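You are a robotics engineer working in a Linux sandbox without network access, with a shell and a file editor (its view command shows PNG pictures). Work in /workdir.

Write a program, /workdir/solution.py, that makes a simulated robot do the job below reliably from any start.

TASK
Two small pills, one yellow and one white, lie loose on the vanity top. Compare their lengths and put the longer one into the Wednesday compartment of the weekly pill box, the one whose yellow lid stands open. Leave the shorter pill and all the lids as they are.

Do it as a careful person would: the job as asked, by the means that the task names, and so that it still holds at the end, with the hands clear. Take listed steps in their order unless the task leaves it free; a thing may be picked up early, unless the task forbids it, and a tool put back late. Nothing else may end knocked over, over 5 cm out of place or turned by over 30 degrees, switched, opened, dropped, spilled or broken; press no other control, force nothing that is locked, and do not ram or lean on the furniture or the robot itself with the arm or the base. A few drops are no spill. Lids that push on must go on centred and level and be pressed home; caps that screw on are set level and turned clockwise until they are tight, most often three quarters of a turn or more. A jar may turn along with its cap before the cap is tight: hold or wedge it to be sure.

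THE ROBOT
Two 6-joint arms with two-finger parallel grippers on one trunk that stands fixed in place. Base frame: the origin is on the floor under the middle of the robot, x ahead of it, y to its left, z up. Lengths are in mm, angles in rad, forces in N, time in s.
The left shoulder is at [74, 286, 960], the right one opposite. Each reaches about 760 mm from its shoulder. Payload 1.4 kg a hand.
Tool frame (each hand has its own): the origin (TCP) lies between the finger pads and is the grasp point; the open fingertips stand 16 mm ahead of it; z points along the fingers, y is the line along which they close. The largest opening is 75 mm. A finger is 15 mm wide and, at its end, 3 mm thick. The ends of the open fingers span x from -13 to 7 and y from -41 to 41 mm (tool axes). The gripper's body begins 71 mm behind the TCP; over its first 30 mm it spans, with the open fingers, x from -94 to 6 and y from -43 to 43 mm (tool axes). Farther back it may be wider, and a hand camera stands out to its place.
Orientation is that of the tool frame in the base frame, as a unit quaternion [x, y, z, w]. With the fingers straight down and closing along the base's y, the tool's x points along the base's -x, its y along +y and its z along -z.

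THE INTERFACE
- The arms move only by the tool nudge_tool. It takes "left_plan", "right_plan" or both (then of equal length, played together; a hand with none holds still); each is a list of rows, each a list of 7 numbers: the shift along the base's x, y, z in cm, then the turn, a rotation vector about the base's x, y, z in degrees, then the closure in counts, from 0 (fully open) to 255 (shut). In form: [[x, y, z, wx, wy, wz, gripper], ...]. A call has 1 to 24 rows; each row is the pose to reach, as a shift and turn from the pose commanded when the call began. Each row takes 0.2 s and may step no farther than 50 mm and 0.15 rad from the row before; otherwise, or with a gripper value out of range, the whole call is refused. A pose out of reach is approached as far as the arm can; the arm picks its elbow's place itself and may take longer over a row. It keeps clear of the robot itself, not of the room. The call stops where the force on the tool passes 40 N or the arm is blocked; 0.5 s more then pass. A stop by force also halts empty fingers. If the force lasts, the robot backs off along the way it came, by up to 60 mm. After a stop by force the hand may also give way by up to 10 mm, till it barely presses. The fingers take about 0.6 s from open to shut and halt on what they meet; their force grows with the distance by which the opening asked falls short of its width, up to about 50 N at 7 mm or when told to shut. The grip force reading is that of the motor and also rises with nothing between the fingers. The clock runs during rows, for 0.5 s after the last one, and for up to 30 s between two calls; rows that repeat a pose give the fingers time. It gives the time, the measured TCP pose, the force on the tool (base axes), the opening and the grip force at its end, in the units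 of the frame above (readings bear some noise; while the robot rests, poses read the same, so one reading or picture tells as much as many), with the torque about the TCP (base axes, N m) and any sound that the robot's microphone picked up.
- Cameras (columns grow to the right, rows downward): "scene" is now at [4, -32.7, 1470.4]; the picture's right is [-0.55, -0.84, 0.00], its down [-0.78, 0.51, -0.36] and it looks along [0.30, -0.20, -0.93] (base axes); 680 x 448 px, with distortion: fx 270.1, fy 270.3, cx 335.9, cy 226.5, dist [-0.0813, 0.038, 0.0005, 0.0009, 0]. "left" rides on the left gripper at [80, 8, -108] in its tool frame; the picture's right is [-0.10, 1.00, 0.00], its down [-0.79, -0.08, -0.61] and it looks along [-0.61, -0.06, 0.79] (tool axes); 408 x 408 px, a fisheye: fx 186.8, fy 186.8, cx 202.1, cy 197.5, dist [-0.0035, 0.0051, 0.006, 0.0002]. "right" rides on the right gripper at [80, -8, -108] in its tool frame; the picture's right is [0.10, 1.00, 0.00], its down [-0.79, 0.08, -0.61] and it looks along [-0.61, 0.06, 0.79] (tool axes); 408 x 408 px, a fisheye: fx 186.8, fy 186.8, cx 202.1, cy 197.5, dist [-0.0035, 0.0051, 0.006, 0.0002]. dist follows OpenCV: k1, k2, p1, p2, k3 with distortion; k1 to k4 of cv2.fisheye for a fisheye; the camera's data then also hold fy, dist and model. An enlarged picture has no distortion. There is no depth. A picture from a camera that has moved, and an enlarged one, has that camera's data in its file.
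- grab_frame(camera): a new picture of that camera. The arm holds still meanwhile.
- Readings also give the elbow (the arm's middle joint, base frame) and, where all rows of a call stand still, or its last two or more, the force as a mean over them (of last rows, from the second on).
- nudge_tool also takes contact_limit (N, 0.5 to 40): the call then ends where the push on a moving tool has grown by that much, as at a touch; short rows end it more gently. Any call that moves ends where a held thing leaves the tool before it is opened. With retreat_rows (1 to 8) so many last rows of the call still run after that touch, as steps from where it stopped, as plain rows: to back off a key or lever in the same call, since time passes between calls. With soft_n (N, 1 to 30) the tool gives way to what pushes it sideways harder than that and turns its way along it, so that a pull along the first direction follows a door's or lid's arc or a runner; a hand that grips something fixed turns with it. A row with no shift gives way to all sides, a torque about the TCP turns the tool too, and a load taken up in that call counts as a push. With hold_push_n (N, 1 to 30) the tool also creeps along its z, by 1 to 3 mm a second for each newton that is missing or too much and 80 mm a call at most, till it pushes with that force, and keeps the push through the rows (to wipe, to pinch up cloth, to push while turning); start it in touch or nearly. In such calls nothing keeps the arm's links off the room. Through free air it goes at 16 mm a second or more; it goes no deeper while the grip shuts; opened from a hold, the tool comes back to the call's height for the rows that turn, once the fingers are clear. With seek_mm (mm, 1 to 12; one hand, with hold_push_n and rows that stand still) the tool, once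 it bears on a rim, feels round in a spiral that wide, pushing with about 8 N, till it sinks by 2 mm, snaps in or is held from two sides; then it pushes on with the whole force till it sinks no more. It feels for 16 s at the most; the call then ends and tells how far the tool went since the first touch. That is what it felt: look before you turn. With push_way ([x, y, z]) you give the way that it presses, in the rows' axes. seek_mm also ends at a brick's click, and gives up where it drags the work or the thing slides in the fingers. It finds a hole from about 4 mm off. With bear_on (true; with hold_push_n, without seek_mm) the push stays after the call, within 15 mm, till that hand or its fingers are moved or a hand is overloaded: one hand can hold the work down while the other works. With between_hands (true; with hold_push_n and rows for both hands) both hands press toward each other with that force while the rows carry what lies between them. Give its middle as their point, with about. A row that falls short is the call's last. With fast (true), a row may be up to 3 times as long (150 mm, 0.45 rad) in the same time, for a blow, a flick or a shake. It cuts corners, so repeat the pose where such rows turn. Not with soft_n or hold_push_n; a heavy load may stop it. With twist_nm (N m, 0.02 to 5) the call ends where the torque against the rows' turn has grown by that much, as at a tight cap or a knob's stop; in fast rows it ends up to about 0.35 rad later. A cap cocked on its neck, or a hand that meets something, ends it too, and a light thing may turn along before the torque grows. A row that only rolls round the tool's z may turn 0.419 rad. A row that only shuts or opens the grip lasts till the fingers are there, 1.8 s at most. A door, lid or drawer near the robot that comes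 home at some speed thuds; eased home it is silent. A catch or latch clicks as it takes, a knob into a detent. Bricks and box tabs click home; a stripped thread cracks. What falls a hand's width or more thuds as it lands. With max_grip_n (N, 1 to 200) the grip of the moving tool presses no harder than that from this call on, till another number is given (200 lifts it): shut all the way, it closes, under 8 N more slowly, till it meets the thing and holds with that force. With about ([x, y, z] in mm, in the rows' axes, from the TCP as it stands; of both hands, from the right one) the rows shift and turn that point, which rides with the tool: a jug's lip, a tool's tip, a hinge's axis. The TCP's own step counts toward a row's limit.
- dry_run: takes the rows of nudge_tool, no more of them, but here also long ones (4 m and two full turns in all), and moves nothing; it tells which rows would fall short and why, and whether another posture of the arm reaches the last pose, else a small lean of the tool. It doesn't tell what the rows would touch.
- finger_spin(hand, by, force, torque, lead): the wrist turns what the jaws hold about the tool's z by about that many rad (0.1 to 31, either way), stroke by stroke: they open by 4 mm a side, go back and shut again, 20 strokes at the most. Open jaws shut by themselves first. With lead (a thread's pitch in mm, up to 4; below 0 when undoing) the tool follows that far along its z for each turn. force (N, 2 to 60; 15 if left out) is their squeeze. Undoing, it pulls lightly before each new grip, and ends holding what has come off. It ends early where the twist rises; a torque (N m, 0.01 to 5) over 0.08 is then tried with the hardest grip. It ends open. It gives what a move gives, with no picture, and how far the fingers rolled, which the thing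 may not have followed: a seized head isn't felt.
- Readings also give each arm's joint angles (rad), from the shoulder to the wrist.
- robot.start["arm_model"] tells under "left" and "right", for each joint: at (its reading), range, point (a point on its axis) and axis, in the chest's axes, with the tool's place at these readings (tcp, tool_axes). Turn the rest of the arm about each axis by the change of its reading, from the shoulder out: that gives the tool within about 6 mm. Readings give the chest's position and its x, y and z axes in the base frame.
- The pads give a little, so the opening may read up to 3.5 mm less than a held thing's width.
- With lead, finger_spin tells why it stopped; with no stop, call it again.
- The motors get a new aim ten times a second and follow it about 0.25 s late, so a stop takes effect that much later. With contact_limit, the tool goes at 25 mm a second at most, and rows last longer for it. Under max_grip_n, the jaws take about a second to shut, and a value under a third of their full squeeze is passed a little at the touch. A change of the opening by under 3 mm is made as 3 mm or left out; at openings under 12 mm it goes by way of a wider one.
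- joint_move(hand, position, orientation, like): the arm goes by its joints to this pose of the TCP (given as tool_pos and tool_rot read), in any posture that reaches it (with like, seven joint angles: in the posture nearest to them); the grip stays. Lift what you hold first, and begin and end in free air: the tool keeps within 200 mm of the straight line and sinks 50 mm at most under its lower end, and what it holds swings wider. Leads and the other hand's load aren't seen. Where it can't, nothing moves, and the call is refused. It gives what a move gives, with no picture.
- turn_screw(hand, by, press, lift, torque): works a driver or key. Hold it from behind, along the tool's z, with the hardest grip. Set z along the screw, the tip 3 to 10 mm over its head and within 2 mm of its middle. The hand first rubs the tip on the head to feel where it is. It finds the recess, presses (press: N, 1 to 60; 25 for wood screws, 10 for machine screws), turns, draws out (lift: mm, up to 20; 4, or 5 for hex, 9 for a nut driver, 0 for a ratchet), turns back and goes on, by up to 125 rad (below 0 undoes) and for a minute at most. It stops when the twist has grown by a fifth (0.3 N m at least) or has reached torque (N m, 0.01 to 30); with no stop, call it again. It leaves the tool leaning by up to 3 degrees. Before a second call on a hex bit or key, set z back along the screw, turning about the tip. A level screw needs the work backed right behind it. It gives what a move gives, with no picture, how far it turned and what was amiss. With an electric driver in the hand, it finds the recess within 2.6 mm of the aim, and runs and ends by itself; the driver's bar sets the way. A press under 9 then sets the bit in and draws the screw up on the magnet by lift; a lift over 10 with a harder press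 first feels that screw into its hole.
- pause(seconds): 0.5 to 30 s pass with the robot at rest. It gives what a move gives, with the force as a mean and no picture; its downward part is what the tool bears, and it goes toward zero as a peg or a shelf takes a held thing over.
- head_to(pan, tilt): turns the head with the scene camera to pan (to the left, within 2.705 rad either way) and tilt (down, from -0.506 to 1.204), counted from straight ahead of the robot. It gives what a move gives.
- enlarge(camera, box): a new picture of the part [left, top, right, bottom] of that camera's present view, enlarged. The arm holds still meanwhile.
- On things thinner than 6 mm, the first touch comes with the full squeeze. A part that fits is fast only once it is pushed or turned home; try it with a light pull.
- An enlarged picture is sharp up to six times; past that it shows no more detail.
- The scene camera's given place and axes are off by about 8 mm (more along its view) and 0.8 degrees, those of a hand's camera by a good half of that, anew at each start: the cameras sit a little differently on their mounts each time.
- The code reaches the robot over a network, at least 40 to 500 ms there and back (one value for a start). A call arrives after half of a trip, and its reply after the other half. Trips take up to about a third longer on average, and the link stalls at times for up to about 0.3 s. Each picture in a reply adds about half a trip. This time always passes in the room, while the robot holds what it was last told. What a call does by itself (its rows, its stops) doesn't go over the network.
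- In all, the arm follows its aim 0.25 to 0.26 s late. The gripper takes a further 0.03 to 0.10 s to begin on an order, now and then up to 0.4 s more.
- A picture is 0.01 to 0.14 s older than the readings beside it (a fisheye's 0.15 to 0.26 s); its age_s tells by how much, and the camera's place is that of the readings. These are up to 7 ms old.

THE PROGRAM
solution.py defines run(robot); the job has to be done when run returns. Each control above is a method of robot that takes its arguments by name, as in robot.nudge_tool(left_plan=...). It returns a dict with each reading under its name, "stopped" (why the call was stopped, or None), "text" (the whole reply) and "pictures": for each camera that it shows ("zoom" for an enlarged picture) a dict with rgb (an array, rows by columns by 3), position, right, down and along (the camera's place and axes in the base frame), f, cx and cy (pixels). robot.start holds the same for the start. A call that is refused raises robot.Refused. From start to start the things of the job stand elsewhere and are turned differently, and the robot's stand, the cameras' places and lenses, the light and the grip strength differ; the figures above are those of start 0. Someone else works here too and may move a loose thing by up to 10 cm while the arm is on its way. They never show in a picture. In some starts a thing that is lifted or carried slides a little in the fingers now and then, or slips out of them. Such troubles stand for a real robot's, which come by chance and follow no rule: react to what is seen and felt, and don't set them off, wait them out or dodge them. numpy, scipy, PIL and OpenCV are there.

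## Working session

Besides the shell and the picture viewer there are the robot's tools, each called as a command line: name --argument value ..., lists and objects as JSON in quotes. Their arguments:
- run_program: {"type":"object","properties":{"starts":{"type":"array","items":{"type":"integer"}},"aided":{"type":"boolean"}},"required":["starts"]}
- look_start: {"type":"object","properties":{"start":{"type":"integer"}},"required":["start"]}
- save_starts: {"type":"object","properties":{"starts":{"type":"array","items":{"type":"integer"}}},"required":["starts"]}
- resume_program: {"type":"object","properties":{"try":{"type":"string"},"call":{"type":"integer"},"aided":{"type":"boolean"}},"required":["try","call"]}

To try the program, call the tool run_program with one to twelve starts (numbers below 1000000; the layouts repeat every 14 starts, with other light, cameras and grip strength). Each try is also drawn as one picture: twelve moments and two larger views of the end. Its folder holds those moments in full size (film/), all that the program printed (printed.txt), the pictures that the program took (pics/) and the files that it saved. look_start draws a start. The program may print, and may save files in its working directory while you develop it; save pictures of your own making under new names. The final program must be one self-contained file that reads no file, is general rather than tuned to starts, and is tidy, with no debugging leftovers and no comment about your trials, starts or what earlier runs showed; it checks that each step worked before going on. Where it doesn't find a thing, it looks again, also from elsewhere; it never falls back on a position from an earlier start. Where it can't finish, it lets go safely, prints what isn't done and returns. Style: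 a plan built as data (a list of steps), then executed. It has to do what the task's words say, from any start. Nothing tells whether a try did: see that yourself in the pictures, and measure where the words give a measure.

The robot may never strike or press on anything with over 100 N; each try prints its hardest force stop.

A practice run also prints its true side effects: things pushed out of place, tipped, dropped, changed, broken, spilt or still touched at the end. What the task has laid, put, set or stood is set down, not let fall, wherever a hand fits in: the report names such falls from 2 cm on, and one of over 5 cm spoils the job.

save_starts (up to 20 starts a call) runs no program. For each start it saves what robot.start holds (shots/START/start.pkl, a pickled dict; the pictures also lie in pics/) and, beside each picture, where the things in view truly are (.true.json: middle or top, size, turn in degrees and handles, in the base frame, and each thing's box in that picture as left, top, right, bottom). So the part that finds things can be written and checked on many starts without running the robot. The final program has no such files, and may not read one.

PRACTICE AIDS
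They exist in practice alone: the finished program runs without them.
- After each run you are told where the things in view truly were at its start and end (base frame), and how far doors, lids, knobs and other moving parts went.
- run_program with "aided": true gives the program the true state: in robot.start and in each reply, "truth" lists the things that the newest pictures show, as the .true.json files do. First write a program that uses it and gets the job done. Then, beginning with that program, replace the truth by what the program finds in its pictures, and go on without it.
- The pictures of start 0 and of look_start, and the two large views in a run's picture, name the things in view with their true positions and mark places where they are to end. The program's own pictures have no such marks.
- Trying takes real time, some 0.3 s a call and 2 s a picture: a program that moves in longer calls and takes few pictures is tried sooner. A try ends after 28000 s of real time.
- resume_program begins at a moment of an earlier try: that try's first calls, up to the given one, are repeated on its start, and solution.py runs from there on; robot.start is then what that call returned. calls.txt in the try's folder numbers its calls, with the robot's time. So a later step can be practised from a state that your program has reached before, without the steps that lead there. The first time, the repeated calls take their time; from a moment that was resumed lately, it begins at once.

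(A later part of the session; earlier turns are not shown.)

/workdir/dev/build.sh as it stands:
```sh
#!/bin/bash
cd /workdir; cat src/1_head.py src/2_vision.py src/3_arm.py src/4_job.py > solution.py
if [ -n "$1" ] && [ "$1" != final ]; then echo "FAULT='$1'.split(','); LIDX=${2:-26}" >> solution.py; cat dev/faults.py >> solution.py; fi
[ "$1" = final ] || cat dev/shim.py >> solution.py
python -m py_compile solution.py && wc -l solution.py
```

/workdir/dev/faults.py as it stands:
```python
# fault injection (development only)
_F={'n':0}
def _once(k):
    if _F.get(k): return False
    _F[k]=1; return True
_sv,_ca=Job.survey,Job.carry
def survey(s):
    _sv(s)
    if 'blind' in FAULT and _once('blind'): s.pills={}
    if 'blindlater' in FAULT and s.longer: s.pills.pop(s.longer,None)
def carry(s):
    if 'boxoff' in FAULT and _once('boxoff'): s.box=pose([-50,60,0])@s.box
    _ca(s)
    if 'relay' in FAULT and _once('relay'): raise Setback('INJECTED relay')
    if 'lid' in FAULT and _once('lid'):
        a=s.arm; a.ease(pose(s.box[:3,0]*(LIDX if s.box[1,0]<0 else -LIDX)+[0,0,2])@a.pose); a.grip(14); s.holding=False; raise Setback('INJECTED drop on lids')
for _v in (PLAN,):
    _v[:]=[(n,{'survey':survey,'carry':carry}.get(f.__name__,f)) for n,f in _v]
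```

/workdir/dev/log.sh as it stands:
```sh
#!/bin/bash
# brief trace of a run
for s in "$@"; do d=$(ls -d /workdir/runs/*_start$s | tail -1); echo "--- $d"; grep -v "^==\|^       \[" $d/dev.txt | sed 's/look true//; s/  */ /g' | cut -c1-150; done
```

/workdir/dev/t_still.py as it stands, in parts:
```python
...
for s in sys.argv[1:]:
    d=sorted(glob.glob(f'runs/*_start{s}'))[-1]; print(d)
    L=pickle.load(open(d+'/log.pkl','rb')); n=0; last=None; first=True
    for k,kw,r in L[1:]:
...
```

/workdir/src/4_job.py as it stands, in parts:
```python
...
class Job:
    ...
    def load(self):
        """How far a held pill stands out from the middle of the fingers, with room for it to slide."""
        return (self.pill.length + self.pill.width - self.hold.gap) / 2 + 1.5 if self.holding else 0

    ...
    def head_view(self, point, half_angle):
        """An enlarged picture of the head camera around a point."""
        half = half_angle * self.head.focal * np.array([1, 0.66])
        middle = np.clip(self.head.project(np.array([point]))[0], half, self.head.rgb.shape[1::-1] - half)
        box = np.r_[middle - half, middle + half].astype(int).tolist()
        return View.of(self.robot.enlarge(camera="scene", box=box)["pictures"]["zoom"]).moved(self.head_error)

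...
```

```bash
cd /workdir && for s in 976661 63; do dev/log.sh $s | awk '/---/{print} /grip 0.0/{p=1} p' | cut -c1-150; done
```

```text
--- /workdir/runs/032_start976661
 #47 grip 0.0 -> 6.5 10.6
 SETBACK that is a stretch for the left hand, which passes the pill to the other
 #49 grip 0.0 -> 6.5 10.3
 #53 [404.3 22.1 838.5] miss [-5.2 1.1 -2. ] 0.4 vs [ 0.7 6.1 -38.5] gap 6.5
 #56 [407.9 20.5 816.1] miss [-1. -0.5 -0.2] 1.0 vs [ 0.5 2.1 -16.1] gap 6.5 box -
 #58 grip 14.5 -> 14.5 0.0
 box [604.7 -38.9] 114.0 ['w [493.7 -3.8 803. ] h74 8.4x7.7', 'y [407.9 21.2 803. ] h61 15.7x8.2'] head [-1.4 0.1 1.6]
 right hold [408.5 22.3 800.8] [-118.6 8. 0. ] in box [127.3 8. -0. ] gap 8.2 open 16.2 score 15.0
 tips [ 5.3 -0.3 -5.8]
 #84 grip 16.2 -> 17.0 0.1
 #85 [413.4 9.3 882.1] miss [ 5.3 -12.6 -3. ] 2.6 vs [ -2.4 -10.5 -81.8] gap 17.0 box [604.7 -39.3] 113.9
 #89 [406.8 21.3 832.6] miss [-0.6 0.2 0. ] 0.2 vs [ -2.8 0.9 -31.7] gap 17.0 box -
 #91 [407.8 21. 815. ] miss [ 0.3 -0.7 0.3] 0.2 vs [ -0.6 -0.2 -14.2] gap 17.0 box -
 right hold [408.2 22.2 800.8] [-117.4 8. 0. ] in box [128.7 8. 0. ] gap 8.2 open 16.2 score 15.0
 #93 [409.3 22.4 802.2] miss [ 0.2 0. -0.1] 0.9 vs [-0.8 -0.9 -1.3] gap 17.0 box -
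 #94 grip 0.0 -> 6.8 4.5
 #102 [602.2 -42.7 838.9] miss [-2.8 -3. -0.3] 0.7 vs [ -7.5 -2.1 -20.9] gap 6.8 box [604.2 -38.8] 113.9
 #104 [603.8 -41.3 836.3] miss [ 0.8 -1.1 -0.1] 0.4 vs [ -8.2 -2.1 -17.6] gap 6.8 box [604. -38.9] 113.8
 #107 [603.5 -38. 831.6] miss [-0.5 0.7 -0.2] 0.3 vs [ -6.9 1.1 -12.8] gap 6.8 box [603.8 -39. ] 113.7
 right hold [604.1 -38.9 817. ] [-156.3 30. 0. ] in box [90. 30. 0.] gap 6.8 open 10.8 score -2.0
 !#108 right stopped in row 6 (right hand): the held thing left the tool; the commanded pose is now the measured one ['stopped in row 6 (right hand): 
 SETBACK the right arm stopped short (stopped in row 6 (right hand): the held thing left the tool; the commanded pose is now the measured one)
 #109 grip 0.0 -> 0.0 12.6
 box [605.8 -40.5] 114.0 ['w [494.6 -5.4 803. ] h78 8.4x7.7'] head [-0.5 0. 0.6]
 #127 [587.3 -91.4 902. ] miss [-0.3 -3.7 2.3] 0.7 vs [ 4. -211.3 -102.7] gap 0.0 box [605.8 -40.4] 114.3
--- /workdir/runs/032_start63
 #37 grip 0.0 -> 6.6 10.2
 SETBACK that is a stretch for the left hand, which passes the pill to the other
 #39 grip 0.0 -> 6.6 10.8
 #43 [427.3 4.5 835.8] miss [-2.7 4.3 -2.2] 0.8 vs [ -2.4 4.7 -35.8] gap 6.6
 #46 [428.9 0. 818.4] miss [-0.9 -0.2 -0.2] 0.9 vs [ 0.5 1. -18.4] gap 6.6 box -
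 #48 grip 14.6 -> 14.6 0.1
 box [608.9 -26.6] 114.7 ['w [497.3 7.6 803. ] h95 8.4x7.6', 'y [428.6 -1.3 803. ] h57 15.9x8.0'] head [ 13.9 -0.9 -15.9]
 right hold [429.3 -0.3 800.8] [-123.3 8. 0. ] in box [122. 8. 0.] gap 8.0 open 16.0 score 15.0
 tips [ 1.7 -3.3 -2.6]
 #74 grip 16.0 -> 17.0 0.1
 #75 [437.3 -1. 884.7] miss [ 8.5 -0.6 -2.3] 3.0 vs [-15.5 -7.1 -82.5] gap 17.0 box [608.4 -26.5] 114.6
 #79 [427.6 -2.4 829.8] miss [-0.3 -1. -0.3] 0.7 vs [ -1.5 0.2 -29. ] gap 17.0 box -
 #81 [430.1 -1.2 815.7] miss [ 0.6 -0.6 0.1] 0.6 vs [ -2.1 -1.3 -14.7] gap 17.0 box -
 right hold [428.9 -0.6 800.8] [-122.5 8. 0. ] in box [122.9 8. 0. ] gap 8.0 open 16.0 score 15.0
 #83 [428.3 -1.4 801.6] miss [-0.2 -0.4 0.2] 0.2 vs [ 0.9 -0. -0.9] gap 17.0 box -
 #84 grip 0.0 -> 6.4 9.9
 #92 [606.7 -29.9 837. ] miss [-1.6 -2.4 0.5] 1.0 vs [ -7.2 -2.4 -19. ] gap 6.4 box [608.1 -26.7] 114.3
 #95 [608. -27.2 830.5] miss [ 0.1 -0.3 -0.1] 0.5 vs [ -6.2 -0.4 -12.1] gap 6.4 box [607.8 -26.8] 114.3
 right hold [608.1 -26.7 817. ] [-155.7 30. 0. ] in box [90. 30. 0.] gap 6.4 open 10.4 score -1.3
 #97 [606.6 -26.2 814.1] miss [-0.4 0.6 0. ] 0.4 vs [2.4 1. 1.9] gap 6.4 box [607.4 -27.3] 114.4
 #99 [608.2 -27.2 818.1] miss [ 0.2 -0.1 0.3] 0.7 vs [-0.5 -0.6 -1. ] gap 6.4 box [607.4 -27.2] 114.2
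 #100 grip 10.4 -> 10.4 0.0
 #107 [588.2 -74.8 898.8] miss [-0.6 -1.1 0.9] 0.5 vs [ -36.4 -174.3 -93.8] gap 10.4 box [609. -26.5] 115.0
```

```bash
cd /workdir && cat > dev/t_last.py <<'EOF'
import sys,pickle,glob,numpy as np,cv2
rows=[]
for s in sys.argv[1:]:
    d=sorted(glob.glob(f'runs/*_start{s}'))[-1]
    L=pickle.load(open(d+'/log.pkl','rb')); n=0; P=[]
    for k,kw,r in L[1:]:
        if k in('placed','survey'): continue
        n+=1
        if k=='enlarge' and kw['camera']!='scene':
            im=r['pictures']['zoom']['rgb']; h,w=im.shape[:2]
            im=cv2.resize(im[int(.3*h):int(.85*h),int(.225*w):int(.775*w)],(300,300)).copy(); cv2.putText(im,f'{s} #{n}',(4,16),0,.5,(255,0,0),2); P.append(im)
    rows.append(np.hstack(P[-5:]))
cv2.imwrite('pics/last.png',np.vstack(rows)[...,::-1])
EOF
python3 dev/t_last.py 976661 63 105
```

```text
(no output)
```

View /workdir/pics/last.png

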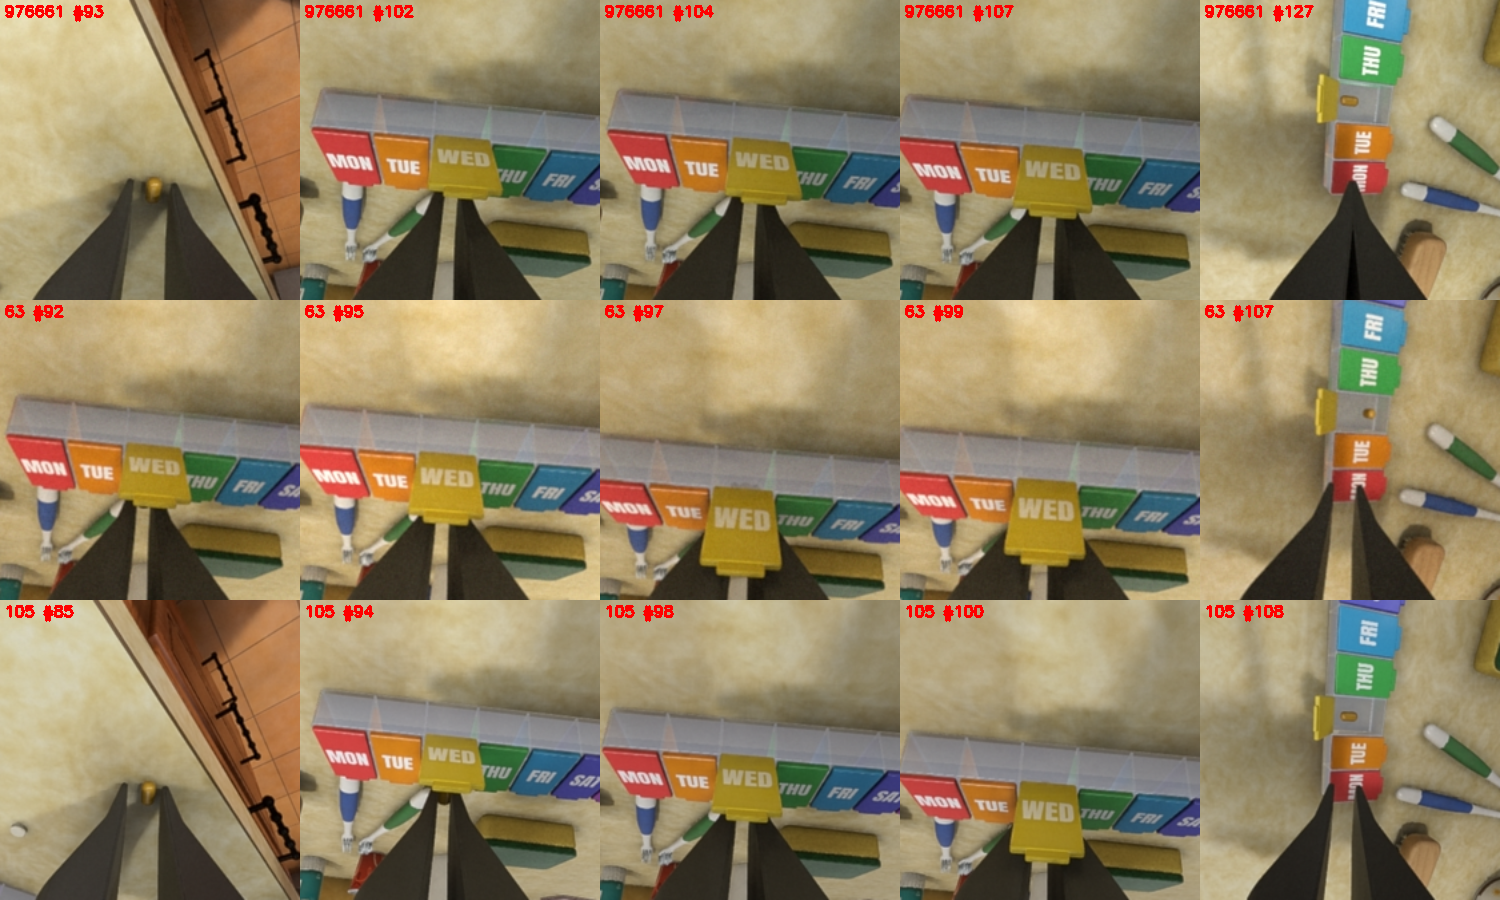

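```bash
cd /workdir && dev/build.sh final && cp solution.py final_v2.py && rm -rf src_v3 && cp -r src src_v3 && diff final_v1.py solution.py; python3 -c "
a=[140000+14*(317*i+11)+i for i in range(14)]; b=[700000+14*(523*i+7)+i for i in range(14)]; print(a,[x%14 for x in a]); print(b)"
```

```text
1178 solution.py
542a543,547
>         def solve(jacobian, error):
>             across = jacobian.swapaxes(-1, -2)
>             return np.linalg.solve(across @ jacobian + 100 * np.eye(6), across @ error[..., None])[..., 0]
> 
>         low, high = (self.limits + np.outer(ELBOW_ROOM / 2, [1, -1])).T
547,548c552,553
<             across = jacobian.swapaxes(-1, -2)
<             step = np.linalg.solve(across @ jacobian + 100 * np.eye(6), across @ error[..., None])[..., 0]
---
>             free = np.where(solve(jacobian, error) < 0, joints > low, joints < high)
>             step = solve(jacobian * free[..., None, :], error)
550c555
<             joints = np.clip(joints + step, *(self.limits + np.outer(ELBOW_ROOM / 2, [1, -1])).T)
---
>             joints = np.clip(joints + step, low, high)
670a676
> LID_BERTH = 6.0  # kept from the open lid where the arm's reach allows
766c772
<         np.arange(0, 360, 10), (0, 10, 20, 30, 40), (0, -8, 8, -16, 16), (0, -4, 4), (9, 11.5, 14, 17)).T
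---
>         np.arange(0, 360, 10), (0, 10, 20, 30, 35, 40), (0, -8, 8, -16, 16), (0, -2, 2, -4, 4), (9, 11.5, 14, 17)).T
779a786
>     scores[fair] -= 1.5 * np.maximum(LID_BERTH - clearance(hands[fair], opening, open_lid(), load), 0)
820a828
> FAIR_RELEASE = -2.5  # with a lower score, a hand has to stretch or squeeze into the well
833c841
<         self.holding = self.in_well = False
---
>         self.holding = self.awkward = self.passed_over = self.in_well = False
1016c1024
<         """The hand that does best at both the pill and the well; failing that, one that can pass the pill over."""
---
>         """The hand that does best at both the pill and the well, and whether it had better pass the pill over."""
1022,1025c1030,1034
<         scores = [pinch.score + (release.score if release else -100) if pinch else -np.inf
<                   for pinch, release in zip(pinches, releases)]
<         self.take_up(self.arms[np.argmax(scores)])
<         self.hold = pinches[np.argmax(scores)]
---
>         at_pill = np.array([pinch.score if pinch else -np.inf for pinch in pinches])
>         at_well = np.array([release.score if release else -100 for release in releases])
>         best = np.argmax(at_pill + at_well)
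>         self.take_up(self.arms[best])
>         self.hold, self.awkward = pinches[best], at_well[best] < min(FAIR_RELEASE, at_well.max() - 1)
1083a1093,1095
>         if self.awkward and not self.passed_over:
>             self.passed_over = True
>             raise Setback(f"that is a stretch for the {arm.name} hand, which passes the pill to the other")
[140154, 144593, 149032, 153471, 157910, 162349, 166788, 171227, 175666, 180105, 184544, 188983, 193422, 197861] [0, 1, 2, 3, 4, 5, 6, 7, 8, 9, 10, 11, 12, 13]
[700098, 707421, 714744, 722067, 729390, 736713, 744036, 751359, 758682, 766005, 773328, 780651, 787974, 795297]
```

run_program --starts '[140154,144593,149032,153471,157910,162349,166788,171227,175666,180105,184544,188983]'

```text
start 140154: the program ran to its end; ended at 138 s after 60 calls; force stops 0; side effects: none; picture: runs/033_start140154/film.png
truly, at the start (base frame, mm): Wednesday well top [461.0, -40.0, 802.0], turned -46.0 degrees; Monday lid middle [424.0, -4.0, 824.0], turned to -0.0 degrees (shut 0.0, open 125.0); Tuesday lid middle [442.0, -22.0, 824.0], turned to -0.0 degrees (shut 0.0, open 125.0); Wednesday lid middle [485.0, -18.0, 842.0], turned to 120.0 degrees (shut 0.0, open 125.0); Thursday lid middle [479.0, -60.0, 824.0], turned to -0.0 degrees (shut 0.0, open 125.0); pill box middle [479.0, -59.0, 811.0], turned -46.0 degrees; Friday lid middle [497.0, -78.0, 824.0], turned to -0.0 degrees (shut 0.0, open 125.0); Saturday lid middle [515.0, -97.0, 824.0], turned to -0.0 degrees (shut 0.0, open 125.0); Sunday lid middle [533.0, -116.0, 824.0], turned to -0.0 degrees (shut 0.0, open 125.0); nail brush middle [672.0, -361.0, 817.0], turned -86.0 degrees; sponge middle [688.0, -111.0, 816.0]
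truly, at the end (base frame, mm): fish oil capsule middle [459.0, -44.0, 807.0], turned 42.0 degrees; Wednesday well top [461.0, -41.0, 802.0], turned -46.0 degrees; vitamin tablet middle [464.0, -177.0, 802.0], turned -94.0 degrees
truly, parts that move: Monday lid turns from 0 (shut) to 125 (open) degrees: -0 at the start, -0 to -0 on the way, -0 at the end; Tuesday lid turns from 0 (shut) to 125 (open) degrees: -0 at the start, -0 to -0 on the way, -0 at the end; Wednesday lid turns from 0 (shut) to 125 (open) degrees: 120 at the start, 120 to 120 on the way, 120 at the end; Thursday lid turns from 0 (shut) to 125 (open) degrees: -0 at the start, -0 to -0 on the way, -0 at the end; Friday lid turns from 0 (shut) to 125 (open) degrees: -0 at the start, -0 to -0 on the way, -0 at the end; Saturday lid turns from 0 (shut) to 125 (open) degrees: -0 at the start, -0 to -0 on the way, -0 at the end; Sunday lid turns from 0 (shut) to 125 (open) degrees: -0 at the start, -0 to -0 on the way, -0 at the end; dental drawer slides from 0 (shut) to 380 (open) mm: 0 at the start, 0 to 0 on the way, 0 at the end
the white pill is 9 mm long, the yellow pill is 15 mm long
done: the yellow pill is in the Wednesday well

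start 144593: the program ran to its end; ended at 153 s after 59 calls; force stops 0; side effects: none; picture: runs/033_start144593/film.png
truly, at the start (base frame, mm): Wednesday well top [438.0, -4.0, 802.0], turned 33.0 degrees; Wednesday lid middle [420.0, 24.0, 842.0], turned to 120.0 degrees (shut 0.0, open 125.0); Monday lid middle [395.0, -33.0, 824.0], turned to -0.0 degrees (shut 0.0, open 125.0); Tuesday lid middle [417.0, -19.0, 824.0], turned to -0.0 degrees (shut 0.0, open 125.0); Thursday lid middle [460.0, 10.0, 824.0], turned to -0.0 degrees (shut 0.0, open 125.0); pill box middle [460.0, 10.0, 811.0], turned 33.0 degrees; Friday lid middle [482.0, 24.0, 824.0], turned to -0.0 degrees (shut 0.0, open 125.0); Saturday lid middle [504.0, 38.0, 824.0], turned to -0.0 degrees (shut 0.0, open 125.0); Sunday lid middle [526.0, 52.0, 824.0], turned to -0.0 degrees (shut 0.0, open 125.0); nail brush middle [686.0, -237.0, 817.0], turned -78.0 degrees
truly, at the end (base frame, mm): fish oil capsule middle [436.0, -1.0, 807.0], turned 127.0 degrees; Wednesday well top [438.0, -4.0, 802.0], turned 33.0 degrees; vitamin tablet middle [455.0, -81.0, 802.0], turned -86.0 degrees; Monday lid middle [395.0, -33.0, 824.0], turned to -0.0 degrees (shut 0.0, open 125.0)
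truly, parts that move: Wednesday lid turns from 0 (shut) to 125 (open) degrees: 120 at the start, 120 to 120 on the way, 120 at the end; Monday lid turns from 0 (shut) to 125 (open) degrees: -0 at the start, -0 to -0 on the way, -0 at the end; Tuesday lid turns from 0 (shut) to 125 (open) degrees: -0 at the start, -0 to -0 on the way, -0 at the end; Thursday lid turns from 0 (shut) to 125 (open) degrees: -0 at the start, -0 to -0 on the way, -0 at the end; Friday lid turns from 0 (shut) to 125 (open) degrees: -0 at the start, -0 to -0 on the way, -0 at the end; Saturday lid turns from 0 (shut) to 125 (open) degrees: -0 at the start, -0 to -0 on the way, -0 at the end; Sunday lid turns from 0 (shut) to 125 (open) degrees: -0 at the start, -0 to -0 on the way, -0 at the end; dental drawer slides from 0 (shut) to 380 (open) mm: 0 at the start, 0 to 0 on the way, 0 at the end
the white pill is 8 mm long, the yellow pill is 15 mm long
done: the yellow pill is in the Wednesday well

start 149032: the program ran to its end; ended at 167 s after 60 calls; force stops 0; side effects: none; picture: runs/033_start149032/film.png
truly, at the start (base frame, mm): Wednesday well top [441.0, -31.0, 802.0], turned 0.0 degrees; Monday lid middle [389.0, -32.0, 824.0], turned to -0.0 degrees (shut 0.0, open 125.0); Wednesday lid middle [441.0, 2.0, 842.0], turned to 120.0 degrees (shut 0.0, open 125.0); Tuesday lid middle [415.0, -32.0, 824.0], turned to -0.0 degrees (shut 0.0, open 125.0); Thursday lid middle [467.0, -31.0, 824.0], turned to -0.0 degrees (shut 0.0, open 125.0); pill box middle [467.0, -30.0, 811.0], turned 0.0 degrees; Friday lid middle [493.0, -31.0, 824.0], turned to -0.0 degrees (shut 0.0, open 125.0); Saturday lid middle [519.0, -31.0, 824.0], turned to -0.0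 degrees (shut 0.0, open 125.0); Sunday lid middle [545.0, -31.0, 824.0], turned to -0.0 degrees (shut 0.0, open 125.0); nail brush middle [617.0, -303.0, 817.0], turned -86.0 degrees; toothbrush middle [673.0, -222.0, 808.0], turned 1.0 degrees; toothbrush middle [676.0, -182.0, 808.0], turned -12.0 degrees; sponge middle [636.0, -53.0, 816.0]; dental drawer middle [509.0, -385.0, 650.0], slid to 0.0 (shut 0.0, open 380.0)
truly, at the end (base frame, mm): fish oil capsule middle [442.0, -32.0, 807.0], turned 91.0 degrees; Wednesday well top [441.0, -31.0, 802.0], turned 0.0 degrees; vitamin tablet middle [410.0, -116.0, 802.0], turned -94.0 degrees; nail brush middle [617.0, -303.0, 817.0], turned -86.0 degrees; dental drawer middle [509.0, -385.0, 650.0], slid to 0.0 (shut 0.0, open 380.0)
truly, parts that move: Monday lid turns from 0 (shut) to 125 (open) degrees: -0 at the start, -0 to -0 on the way, -0 at the end; Wednesday lid turns from 0 (shut) to 125 (open) degrees: 120 at the start, 120 to 120 on the way, 120 at the end; Tuesday lid turns from 0 (shut) to 125 (open) degrees: -0 at the start, -0 to -0 on the way, -0 at the end; Thursday lid turns from 0 (shut) to 125 (open) degrees: -0 at the start, -0 to -0 on the way, -0 at the end; Friday lid turns from 0 (shut) to 125 (open) degrees: -0 at the start, -0 to -0 on the way, -0 at the end; Saturday lid turns from 0 (shut) to 125 (open) degrees: -0 at the start, -0 to -0 on the way, -0 at the end; Sunday lid turns from 0 (shut) to 125 (open) degrees: -0 at the start, -0 to -0 on the way, -0 at the end; dental drawer slides from 0 (shut) to 380 (open) mm: 0 at the start, 0 to 0 on the way, 0 at the end
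the white pill is 9 mm long, the yellow pill is 15 mm long
done: the yellow pill is in the Wednesday well

start 153471: the program ran to its end; ended at 158 s after 63 calls; force stops 0; side effects: none; picture: runs/033_start153471/film.png
truly, at the start (base frame, mm): Wednesday well top [536.0, -164.0, 802.0], turned -99.0 degrees; Sunday lid middle [520.0, -266.0, 824.0], turned to -0.0 degrees (shut 0.0, open 125.0); Saturday lid middle [523.0, -241.0, 824.0], turned to -0.0 degrees (shut 0.0, open 125.0); Friday lid middle [527.0, -215.0, 824.0], turned to -0.0 degrees (shut 0.0, open 125.0); Thursday lid middle [531.0, -189.0, 824.0], turned to -0.0 degrees (shut 0.0, open 125.0); pill box middle [532.0, -190.0, 811.0], turned -99.0 degrees; Tuesday lid middle [539.0, -138.0, 824.0], turned to -0.0 degrees (shut 0.0, open 125.0); Wednesday lid middle [568.0, -169.0, 842.0], turned to 120.0 degrees (shut 0.0, open 125.0); Monday lid middle [543.0, -112.0, 824.0], turned to -0.0 degrees (shut 0.0, open 125.0); nail brush middle [678.0, -304.0, 817.0], turned -85.0 degrees
truly, at the end (base frame, mm): fish oil capsule middle [532.0, -166.0, 807.0], turned -9.0 degrees; Wednesday well top [536.0, -165.0, 802.0], turned -99.0 degrees; Sunday lid middle [520.0, -268.0, 824.0], turned to -0.0 degrees (shut 0.0, open 125.0); Saturday lid middle [524.0, -242.0, 824.0], turned to -0.0 degrees (shut 0.0, open 125.0); Friday lid middle [528.0, -216.0, 824.0], turned to -0.0 degrees (shut 0.0, open 125.0); Thursday lid middle [531.0, -191.0, 824.0], turned to -0.0 degrees (shut 0.0, open 125.0); pill box middle [532.0, -191.0, 811.0], turned -99.0 degrees; vitamin tablet middle [466.0, -123.0, 802.0], turned -93.0 degrees; Wednesday lid middle [568.0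, -170.0, 842.0], turned to 120.0 degrees (shut 0.0, open 125.0); Tuesday lid middle [539.0, -139.0, 824.0], turned to -0.0 degrees (shut 0.0, open 125.0)
truly, parts that move: Sunday lid turns from 0 (shut) to 125 (open) degrees: -0 at the start, -0 to -0 on the way, -0 at the end; Saturday lid turns from 0 (shut) to 125 (open) degrees: -0 at the start, -0 to -0 on the way, -0 at the end; Friday lid turns from 0 (shut) to 125 (open) degrees: -0 at the start, -0 to -0 on the way, -0 at the end; Thursday lid turns from 0 (shut) to 125 (open) degrees: -0 at the start, -0 to -0 on the way, -0 at the end; Tuesday lid turns from 0 (shut) to 125 (open) degrees: -0 at the start, -0 to -0 on the way, -0 at the end; Wednesday lid turns from 0 (shut) to 125 (open) degrees: 120 at the start, 120 to 120 on the way, 120 at the end; Monday lid turns from 0 (shut) to 125 (open) degrees: -0 at the start, -0 to -0 on the way, -0 at the end; dental drawer slides from 0 (shut) to 380 (open) mm: 0 at the start, 0 to 0 on the way, 0 at the end
the white pill is 8 mm long, the yellow pill is 15 mm long
done: the yellow pill is in the Wednesday well

start 157910: the program ran to its end; ended at 143 s after 64 calls; force stops 0; side effects: none; picture: runs/033_start157910/film.png
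truly, at the start (base frame, mm): Wednesday well top [450.0, -106.0, 802.0], turned 78.0 degrees; Monday lid middle [440.0, -157.0, 824.0], turned to -0.0 degrees (shut 0.0, open 125.0); Wednesday lid middle [418.0, -99.0, 842.0], turned to 120.0 degrees (shut 0.0, open 125.0); Tuesday lid middle [445.0, -132.0, 824.0], turned to -0.0 degrees (shut 0.0, open 125.0); Thursday lid middle [456.0, -81.0, 824.0], turned to -0.0 degrees (shut 0.0, open 125.0); pill box middle [455.0, -81.0, 811.0], turned 78.0 degrees; Friday lid middle [462.0, -56.0, 824.0], turned to -0.0 degrees (shut 0.0, open 125.0); Saturday lid middle [467.0, -30.0, 824.0], turned to -0.0 degrees (shut 0.0, open 125.0); nail brush middle [581.0, -380.0, 817.0], turned -89.0 degrees; Sunday lid middle [473.0, -5.0, 824.0], turned to -0.0 degrees (shut 0.0, open 125.0); toothbrush middle [641.0, -302.0, 808.0], turned -2.0 degrees; toothbrush middle [645.0, -262.0, 808.0], turned -15.0 degrees; sponge middle [610.0, -132.0, 816.0]; dental drawer middle [469.0, -458.0, 650.0], slid to 0.0 (shut 0.0, open 380.0)
truly, at the end (base frame, mm): fish oil capsule middle [447.0, -102.0, 807.0], turned 154.0 degrees; Wednesday well top [450.0, -106.0, 802.0], turned 78.0 degrees; vitamin tablet middle [382.0, -186.0, 802.0], turned -97.0 degrees; Monday lid middle [440.0, -157.0, 824.0], turned to -0.0 degrees (shut 0.0, open 125.0); nail brush middle [581.0, -380.0, 817.0], turned -89.0 degrees; Tuesday lid middle [445.0, -131.0, 824.0], turned to -0.0 degrees (shut 0.0, open 125.0); Wednesday lid middle [418.0, -99.0, 842.0], turned to 120.0 degrees (shut 0.0, open 125.0); dental drawer middle [469.0, -458.0, 650.0], slid to 0.0 (shut 0.0, open 380.0); Thursday lid middle [456.0, -81.0, 824.0], turned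 to -0.0 degrees (shut 0.0, open 125.0)
truly, parts that move: Monday lid turns from 0 (shut) to 125 (open) degrees: -0 at the start, -0 to -0 on the way, -0 at the end; Wednesday lid turns from 0 (shut) to 125 (open) degrees: 120 at the start, 120 to 120 on the way, 120 at the end; Tuesday lid turns from 0 (shut) to 125 (open) degrees: -0 at the start, -0 to -0 on the way, -0 at the end; Thursday lid turns from 0 (shut) to 125 (open) degrees: -0 at the start, -0 to -0 on the way, -0 at the end; Friday lid turns from 0 (shut) to 125 (open) degrees: -0 at the start, -0 to -0 on the way, -0 at the end; Saturday lid turns from 0 (shut) to 125 (open) degrees: -0 at the start, -0 to -0 on the way, -0 at the end; Sunday lid turns from 0 (shut) to 125 (open) degrees: -0 at the start, -0 to -0 on the way, 0 at the end; dental drawer slides from 0 (shut) to 380 (open) mm: 0 at the start, 0 to 0 on the way, 0 at the end
the white pill is 8 mm long, the yellow pill is 15 mm long
done: the yellow pill is in the Wednesday well

start 162349: the program ran to its end; ended at 151 s after 66 calls; force stops 0; side effects: none; picture: runs/033_start162349/film.png
truly, at the start (base frame, mm): Wednesday well top [490.0, -5.0, 802.0], turned 1.0 degrees; Monday lid middle [438.0, -7.0, 824.0], turned to -0.0 degrees (shut 0.0, open 125.0); Tuesday lid middle [464.0, -6.0, 824.0], turned to -0.0 degrees (shut 0.0, open 125.0); Wednesday lid middle [489.0, 28.0, 842.0], turned to 120.0 degrees (shut 0.0, open 125.0); Thursday lid middle [516.0, -5.0, 824.0], turned to -0.0 degrees (shut 0.0, open 125.0); pill box middle [516.0, -4.0, 811.0], turned 1.0 degrees; Friday lid middle [542.0, -4.0, 824.0], turned to -0.0 degrees (shut 0.0, open 125.0); Saturday lid middle [568.0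, -4.0, 824.0], turned to -0.0 degrees (shut 0.0, open 125.0); Sunday lid middle [594.0, -3.0, 824.0], turned to -0.0 degrees (shut 0.0, open 125.0)
truly, at the end (base frame, mm): fish oil capsule middle [487.0, -10.0, 807.0], turned -85.0 degrees; Wednesday well top [489.0, -5.0, 802.0], turned 1.0 degrees; vitamin tablet middle [463.0, -127.0, 802.0], turned -88.0 degrees
truly, parts that move: Monday lid turns from 0 (shut) to 125 (open) degrees: -0 at the start, -0 to -0 on the way, 0 at the end; Tuesday lid turns from 0 (shut) to 125 (open) degrees: -0 at the start, -0 to -0 on the way, -0 at the end; Wednesday lid turns from 0 (shut) to 125 (open) degrees: 120 at the start, 120 to 120 on the way, 120 at the end; Thursday lid turns from 0 (shut) to 125 (open) degrees: -0 at the start, -0 to -0 on the way, -0 at the end; Friday lid turns from 0 (shut) to 125 (open) degrees: -0 at the start, -0 to -0 on the way, -0 at the end; Saturday lid turns from 0 (shut) to 125 (open) degrees: -0 at the start, -0 to -0 on the way, -0 at the end; Sunday lid turns from 0 (shut) to 125 (open) degrees: -0 at the start, -0 to -0 on the way, -0 at the end; dental drawer slides from 0 (shut) to 380 (open) mm: 0 at the start, 0 to 0 on the way, 0 at the end
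the white pill is 8 mm long, the yellow pill is 16 mm long
done: the yellow pill is in the Wednesday well

start 166788: the program ran to its end; ended at 136 s after 62 calls; force stops 0; side effects: none; picture: runs/033_start166788/film.png
truly, at the start (base frame, mm): Wednesday well top [473.0, -1.0, 802.0], turned 73.0 degrees; Wednesday lid middle [442.0, 8.0, 842.0], turned to 120.0 degrees (shut 0.0, open 125.0); Tuesday lid middle [467.0, -26.0, 824.0], turned to -0.0 degrees (shut 0.0, open 125.0); Thursday lid middle [482.0, 23.0, 824.0], turned to -0.0 degrees (shut 0.0, open 125.0); Monday lid middle [459.0, -51.0, 824.0], turned to -0.0 degrees (shut 0.0, open 125.0); Friday lid middle [490.0, 48.0, 824.0], turned to -0.0 degrees (shut 0.0, open 125.0); Saturday lid middle [497.0, 73.0, 824.0], turned to -0.0 degrees (shut 0.0, open 125.0); pill box middle [481.0, 23.0, 811.0], turned 73.0 degrees; Sunday lid middle [505.0, 98.0, 824.0], turned to -0.0 degrees (shut 0.0, open 125.0); nail brush middle [623.0, -284.0, 817.0], turned -81.0 degrees; toothbrush middle [671.0, -198.0, 808.0], turned 6.0 degrees; toothbrush middle [670.0, -158.0, 808.0], turned -7.0 degrees; sponge middle [617.0, -34.0, 816.0]; dental drawer middle [524.0, -377.0, 650.0], slid to 0.0 (shut 0.0, open 380.0); grooming drawer middle [511.0, 113.0, 650.0], slid to 0.0 (shut 0.0, open 380.0)
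truly, at the end (base frame, mm): fish oil capsule middle [475.0, -2.0, 807.0], turned -15.0 degrees; Wednesday well top [473.0, -1.0, 802.0], turned 73.0 degrees; vitamin tablet middle [399.0, -120.0, 802.0], turned -89.0 degrees; nail brush middle [623.0, -284.0, 817.0], turned -81.0 degrees; dental drawer middle [524.0, -377.0, 650.0], slid to 0.0 (shut 0.0, open 380.0)
truly, parts that move: Wednesday lid turns from 0 (shut) to 125 (open) degrees: 120 at the start, 120 to 120 on the way, 120 at the end; Tuesday lid turns from 0 (shut) to 125 (open) degrees: -0 at the start, -0 to -0 on the way, -0 at the end; Thursday lid turns from 0 (shut) to 125 (open) degrees: -0 at the start, -0 to -0 on the way, -0 at the end; Monday lid turns from 0 (shut) to 125 (open) degrees: -0 at the start, -0 to -0 on the way, -0 at the end; Friday lid turns from 0 (shut) to 125 (open) degrees: -0 at the start, -0 to -0 on the way, -0 at the end; Saturday lid turns from 0 (shut) to 125 (open) degrees: -0 at the start, -0 to -0 on the way, -0 at the end; Sunday lid turns from 0 (shut) to 125 (open) degrees: -0 at the start, -0 to -0 on the way, -0 at the end; dental drawer slides from 0 (shut) to 380 (open) mm: 0 at the start, 0 to 0 on the way, 0 at the end
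the white pill is 9 mm long, the yellow pill is 15 mm long
done: the yellow pill is in the Wednesday well

start 171227: the program ran to its end; ended at 256 s after 109 calls; force stops 0; side effects: none; picture: runs/033_start171227/film.png
truly, at the start (base frame, mm): Wednesday well top [600.0, -31.0, 802.0], turned 115.0 degrees; Wednesday lid middle [570.0, -45.0, 842.0], turned to 120.0 degrees (shut 0.0, open 125.0); Sunday lid middle [557.0, 64.0, 824.0], turned to -0.0 degrees (shut 0.0, open 125.0); Saturday lid middle [568.0, 40.0, 824.0], turned to -0.0 degrees (shut 0.0, open 125.0); Friday lid middle [579.0, 16.0, 824.0], turned to -0.0 degrees (shut 0.0, open 125.0); Thursday lid middle [590.0, -7.0, 824.0], turned to -0.0 degrees (shut 0.0, open 125.0); pill box middle [589.0, -8.0, 811.0], turned 115.0 degrees; Tuesday lid middle [612.0, -54.0, 824.0], turned to -0.0 degrees (shut 0.0, open 125.0); Monday lid middle [623.0, -78.0, 824.0], turned to -0.0 degrees (shut 0.0, open 125.0)
truly, at the end (base frame, mm): fish oil capsule middle [600.0, -30.0, 807.0], turned -57.0 degrees; Wednesday well top [597.0, -28.0, 802.0], turned 115.0 degrees
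truly, parts that move: Wednesday lid turns from 0 (shut) to 125 (open) degrees: 120 at the start, 120 to 120 on the way, 120 at the end; Sunday lid turns from 0 (shut) to 125 (open) degrees: -0 at the start, -0 to -0 on the way, -0 at the end; Saturday lid turns from 0 (shut) to 125 (open) degrees: -0 at the start, -0 to -0 on the way, -0 at the end; Friday lid turns from 0 (shut) to 125 (open) degrees: -0 at the start, -0 to -0 on the way, -0 at the end; Thursday lid turns from 0 (shut) to 125 (open) degrees: -0 at the start, -0 to -0 on the way, 0 at the end; Tuesday lid turns from 0 (shut) to 125 (open) degrees: -0 at the start, -0 to -0 on the way, -0 at the end; Monday lid turns from 0 (shut) to 125 (open) degrees: -0 at the start, -0 to -0 on the way, -0 at the end; grooming drawer slides from 0 (shut) to 380 (open) mm: 0 at the start, 0 to 0 on the way, 0 at the end
the white pill is 8 mm long, the yellow pill is 15 mm long
could not reach for the pill: the pill is no longer where it was
done: the yellow pill is in the Wednesday well

start 175666: the program ran to its end; ended at 147 s after 57 calls; force stops 0; side effects: none; picture: runs/033_start175666/film.png
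truly, at the start (base frame, mm): Wednesday well top [485.0, -89.0, 802.0], turned -98.0 degrees; Sunday lid middle [469.0, -192.0, 824.0], turned to -0.0 degrees (shut 0.0, open 125.0); Saturday lid middle [473.0, -166.0, 824.0], turned to -0.0 degrees (shut 0.0, open 125.0); Friday lid middle [476.0, -140.0, 824.0], turned to -0.0 degrees (shut 0.0, open 125.0); Thursday lid middle [480.0, -115.0, 824.0], turned to -0.0 degrees (shut 0.0, open 125.0); pill box middle [481.0, -115.0, 811.0], turned -98.0 degrees; Tuesday lid middle [487.0, -63.0, 824.0], turned to -0.0 degrees (shut 0.0, open 125.0); Wednesday lid middle [517.0, -94.0, 842.0], turned to 120.0 degrees (shut 0.0, open 125.0); Monday lid middle [491.0, -37.0, 824.0], turned to -0.0 degrees (shut 0.0, open 125.0); nail brush middle [640.0, -253.0, 817.0], turned -79.0 degrees; sponge middle [626.0, -3.0, 816.0]; toothbrush middle [685.0, -165.0, 808.0], turned 8.0 degrees; toothbrush middle [683.0, -125.0, 808.0], turned -5.0 degrees; grooming drawer middle [516.0, 141.0, 650.0], slid to 0.0 (shut 0.0, open 380.0)
truly, at the end (base frame, mm): fish oil capsule middle [481.0, -90.0, 807.0], turned -9.0 degrees; Wednesday well top [485.0, -89.0, 802.0], turned -98.0 degrees; Sunday lid middle [469.0, -192.0, 824.0], turned to 0.0 degrees (shut 0.0, open 125.0); Saturday lid middle [473.0, -166.0, 824.0], turned to 0.0 degrees (shut 0.0, open 125.0); Friday lid middle [476.0, -141.0, 824.0], turned to 0.0 degrees (shut 0.0, open 125.0); vitamin tablet middle [411.0, -96.0, 802.0], turned -87.0 degrees; Thursday lid middle [480.0, -115.0, 824.0], turned to -0.0 degrees (shut 0.0, open 125.0); pill box middle [481.0, -115.0, 811.0], turned -98.0 degrees
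truly, parts that move: Sunday lid turns from 0 (shut) to 125 (open) degrees: -0 at the start, -0 to -0 on the way, 0 at the end; Saturday lid turns from 0 (shut) to 125 (open) degrees: -0 at the start, -0 to -0 on the way, 0 at the end; Friday lid turns from 0 (shut) to 125 (open) degrees: -0 at the start, -0 to -0 on the way, 0 at the end; Thursday lid turns from 0 (shut) to 125 (open) degrees: -0 at the start, -0 to -0 on the way, -0 at the end; Tuesday lid turns from 0 (shut) to 125 (open) degrees: -0 at the start, -0 to -0 on the way, -0 at the end; Wednesday lid turns from 0 (shut) to 125 (open) degrees: 120 at the start, 120 to 120 on the way, 120 at the end; Monday lid turns from 0 (shut) to 125 (open) degrees: -0 at the start, -0 to -0 on the way, -0 at the end; grooming drawer slides from 0 (shut) to 380 (open) mm: 0 at the start, 0 to 0 on the way, 0 at the end
the white pill is 8 mm long, the yellow pill is 16 mm long
done: the yellow pill is in the Wednesday well

start 180105: the program ran to its end; ended at 167 s after 67 calls; force stops 0; side effects: none; picture: runs/033_start180105/film.png
truly, at the start (base frame, mm): Wednesday well top [499.0, 6.0, 802.0], turned 176.0 degrees; Sunday lid middle [395.0, 13.0, 824.0], turned to -0.0 degrees (shut 0.0, open 125.0); Saturday lid middle [421.0, 12.0, 824.0], turned to -0.0 degrees (shut 0.0, open 125.0); Friday lid middle [447.0, 10.0, 824.0], turned to -0.0 degrees (shut 0.0, open 125.0); Wednesday lid middle [496.0, -27.0, 842.0], turned to 120.0 degrees (shut 0.0, open 125.0); Thursday lid middle [473.0, 8.0, 824.0], turned to -0.0 degrees (shut 0.0, open 125.0); pill box middle [473.0, 7.0, 811.0], turned 176.0 degrees; Tuesday lid middle [525.0, 5.0, 824.0], turned to -0.0 degrees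 (shut 0.0, open 125.0); Monday lid middle [550.0, 3.0, 824.0], turned to -0.0 degrees (shut 0.0, open 125.0); sponge middle [666.0, -24.0, 816.0]; nail brush middle [674.0, -274.0, 817.0], turned -80.0 degrees
truly, at the end (base frame, mm): fish oil capsule middle [504.0, 5.0, 807.0], turned 176.0 degrees; Wednesday well top [499.0, 6.0, 802.0], turned 176.0 degrees; vitamin tablet middle [449.0, -111.0, 802.0], turned -88.0 degrees
truly, parts that move: Sunday lid turns from 0 (shut) to 125 (open) degrees: -0 at the start, -0 to -0 on the way, -0 at the end; Saturday lid turns from 0 (shut) to 125 (open) degrees: -0 at the start, -0 to -0 on the way, -0 at the end; Friday lid turns from 0 (shut) to 125 (open) degrees: -0 at the start, -0 to -0 on the way, -0 at the end; Wednesday lid turns from 0 (shut) to 125 (open) degrees: 120 at the start, 120 to 120 on the way, 120 at the end; Thursday lid turns from 0 (shut) to 125 (open) degrees: -0 at the start, -0 to -0 on the way, -0 at the end; Tuesday lid turns from 0 (shut) to 125 (open) degrees: -0 at the start, -0 to -0 on the way, -0 at the end; Monday lid turns from 0 (shut) to 125 (open) degrees: -0 at the start, -0 to -0 on the way, -0 at the end; dental drawer slides from 0 (shut) to 380 (open) mm: 0 at the start, 0 to 0 on the way, 0 at the end
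the white pill is 8 mm long, the yellow pill is 15 mm long
done: the yellow pill is in the Wednesday well

start 184544: the program ran to its end; ended at 173 s after 74 calls; force stops 0; side effects: none; picture: runs/033_start184544/film.png
truly, at the start (base frame, mm): Wednesday well top [412.0, -50.0, 802.0], turned 179.0 degrees; Sunday lid middle [308.0, -46.0, 824.0], turned to -0.0 degrees (shut 0.0, open 125.0); Saturday lid middle [334.0, -47.0, 824.0], turned to -0.0 degrees (shut 0.0, open 125.0); Friday lid middle [360.0, -48.0, 824.0], turned to -0.0 degrees (shut 0.0, open 125.0); Wednesday lid middle [411.0, -82.0, 842.0], turned to 120.0 degrees (shut 0.0, open 125.0); Thursday lid middle [386.0, -48.0, 824.0], turned to -0.0 degrees (shut 0.0, open 125.0); pill box middle [386.0, -49.0, 811.0], turned 179.0 degrees; Tuesday lid middle [438.0, -50.0, 824.0], turned to -0.0 degrees (shut 0.0, open 125.0); Monday lid middle [464.0, -50.0, 824.0], turned to -0.0 degrees (shut 0.0, open 125.0); nail brush middle [604.0, -283.0, 817.0], turned -86.0 degrees; sponge middle [623.0, -34.0, 816.0]; toothbrush middle [661.0, -202.0, 808.0], turned 1.0 degrees; toothbrush middle [663.0, -162.0, 808.0], turned -12.0 degrees
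truly, at the end (base frame, mm): fish oil capsule middle [413.0, -46.0, 807.0], turned -108.0 degrees; Wednesday well top [412.0, -50.0, 802.0], turned 179.0 degrees; vitamin tablet middle [398.0, -97.0, 802.0], turned -94.0 degrees; Wednesday lid middle [411.0, -82.0, 842.0], turned to 120.0 degrees (shut 0.0, open 125.0); Sunday lid middle [308.0, -46.0, 824.0], turned to -0.0 degrees (shut 0.0, open 125.0); Saturday lid middle [334.0, -47.0, 824.0], turned to -0.0 degrees (shut 0.0, open 125.0); Friday lid middle [360.0, -48.0, 824.0], turned to -0.0 degrees (shut 0.0, open 125.0); Thursday lid middle [386.0, -48.0, 824.0], turned to -0.0 degrees (shut 0.0, open 125.0); nail brush middle [604.0, -283.0, 817.0], turned -86.0 degrees; dental drawer middle [496.0, -365.0, 650.0], slid to 0.0 (shut 0.0, open 380.0); pill box middle [386.0, -49.0, 811.0], turned 179.0 degrees
truly, parts that move: Sunday lid turns from 0 (shut) to 125 (open) degrees: -0 at the start, -0 to -0 on the way, -0 at the end; Saturday lid turns from 0 (shut) to 125 (open) degrees: -0 at the start, -0 to -0 on the way, -0 at the end; Friday lid turns from 0 (shut) to 125 (open) degrees: -0 at the start, -0 to -0 on the way, -0 at the end; Wednesday lid turns from 0 (shut) to 125 (open) degrees: 120 at the start, 120 to 120 on the way, 120 at the end; Thursday lid turns from 0 (shut) to 125 (open) degrees: -0 at the start, -0 to -0 on the way, -0 at the end; Tuesday lid turns from 0 (shut) to 125 (open) degrees: -0 at the start, -0 to -0 on the way, -0 at the end; Monday lid turns from 0 (shut) to 125 (open) degrees: -0 at the start, -0 to -0 on the way, -0 at the end; dental drawer slides from 0 (shut) to 380 (open) mm: 0 at the start, 0 to 0 on the way, 0 at the end
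the white pill is 8 mm long, the yellow pill is 15 mm long
done: the yellow pill is in the Wednesday well

start 188983: the program ran to its end; ended at 144 s after 65 calls; force stops 0; side effects: none; picture: runs/033_start188983/film.png
truly, at the start (base frame, mm): Wednesday well top [498.0, -131.0, 802.0], turned 105.0 degrees; Wednesday lid middle [466.0, -139.0, 842.0], turned to 120.0 degrees (shut 0.0, open 125.0); Monday lid middle [512.0, -181.0, 824.0], turned to -0.0 degrees (shut 0.0, open 125.0); Tuesday lid middle [505.0, -156.0, 824.0], turned to -0.0 degrees (shut 0.0, open 125.0); Thursday lid middle [492.0, -106.0, 824.0], turned to -0.0 degrees (shut 0.0, open 125.0); Friday lid middle [485.0, -80.0, 824.0], turned to -0.0 degrees (shut 0.0, open 125.0); pill box middle [491.0, -106.0, 811.0], turned 105.0 degrees; Saturday lid middle [479.0, -55.0, 824.0], turned to -0.0 degrees (shut 0.0, open 125.0); Sunday lid middle [472.0, -30.0, 824.0], turned to -0.0 degrees (shut 0.0, open 125.0); nail brush middle [610.0, -345.0, 817.0], turned -88.0 degrees; toothbrush middle [668.0, -265.0, 808.0], turned -1.0 degrees; toothbrush middle [673.0, -225.0, 808.0], turned -14.0 degrees; sponge middle [636.0, -96.0, 816.0]; dental drawer middle [499.0, -423.0, 650.0], slid to 0.0 (shut 0.0, open 380.0)
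truly, at the end (base frame, mm): fish oil capsule middle [496.0, -132.0, 807.0], turned 15.0 degrees; Wednesday well top [498.0, -131.0, 802.0], turned 105.0 degrees; vitamin tablet middle [409.0, -153.0, 802.0], turned -96.0 degrees; Wednesday lid middle [466.0, -140.0, 842.0], turned to 120.0 degrees (shut 0.0, open 125.0); Monday lid middle [512.0, -181.0, 824.0], turned to -0.0 degrees (shut 0.0, open 125.0); Tuesday lid middle [505.0, -156.0, 824.0], turned to -0.0 degrees (shut 0.0, open 125.0); nail brush middle [610.0, -345.0, 817.0], turned -88.0 degrees; Thursday lid middle [492.0, -106.0, 824.0], turned to -0.0 degrees (shut 0.0, open 125.0); dental drawer middle [499.0, -423.0, 650.0], slid to 0.0 (shut 0.0, open 380.0); pill box middle [491.0, -106.0, 811.0], turned 105.0 degrees
truly, parts that move: Wednesday lid turns from 0 (shut) to 125 (open) degrees: 120 at the start, 120 to 120 on the way, 120 at the end; Monday lid turns from 0 (shut) to 125 (open) degrees: -0 at the start, -0 to -0 on the way, -0 at the end; Tuesday lid turns from 0 (shut) to 125 (open) degrees: -0 at the start, -0 to -0 on the way, -0 at the end; Thursday lid turns from 0 (shut) to 125 (open) degrees: -0 at the start, -0 to -0 on the way, -0 at the end; Friday lid turns from 0 (shut) to 125 (open) degrees: -0 at the start, -0 to -0 on the way, -0 at the end; Saturday lid turns from 0 (shut) to 125 (open) degrees: -0 at the start, -0 to -0 on the way, -0 at the end; Sunday lid turns from 0 (shut) to 125 (open) degrees: -0 at the start, -0 to -0 on the way, 0 at the end; dental drawer slides from 0 (shut) to 380 (open) mm: 0 at the start, 0 to 0 on the way, 0 at the end
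the yellow pill is 15 mm long, the white pill is 9 mm long
done: the yellow pill is in the Wednesday well
```

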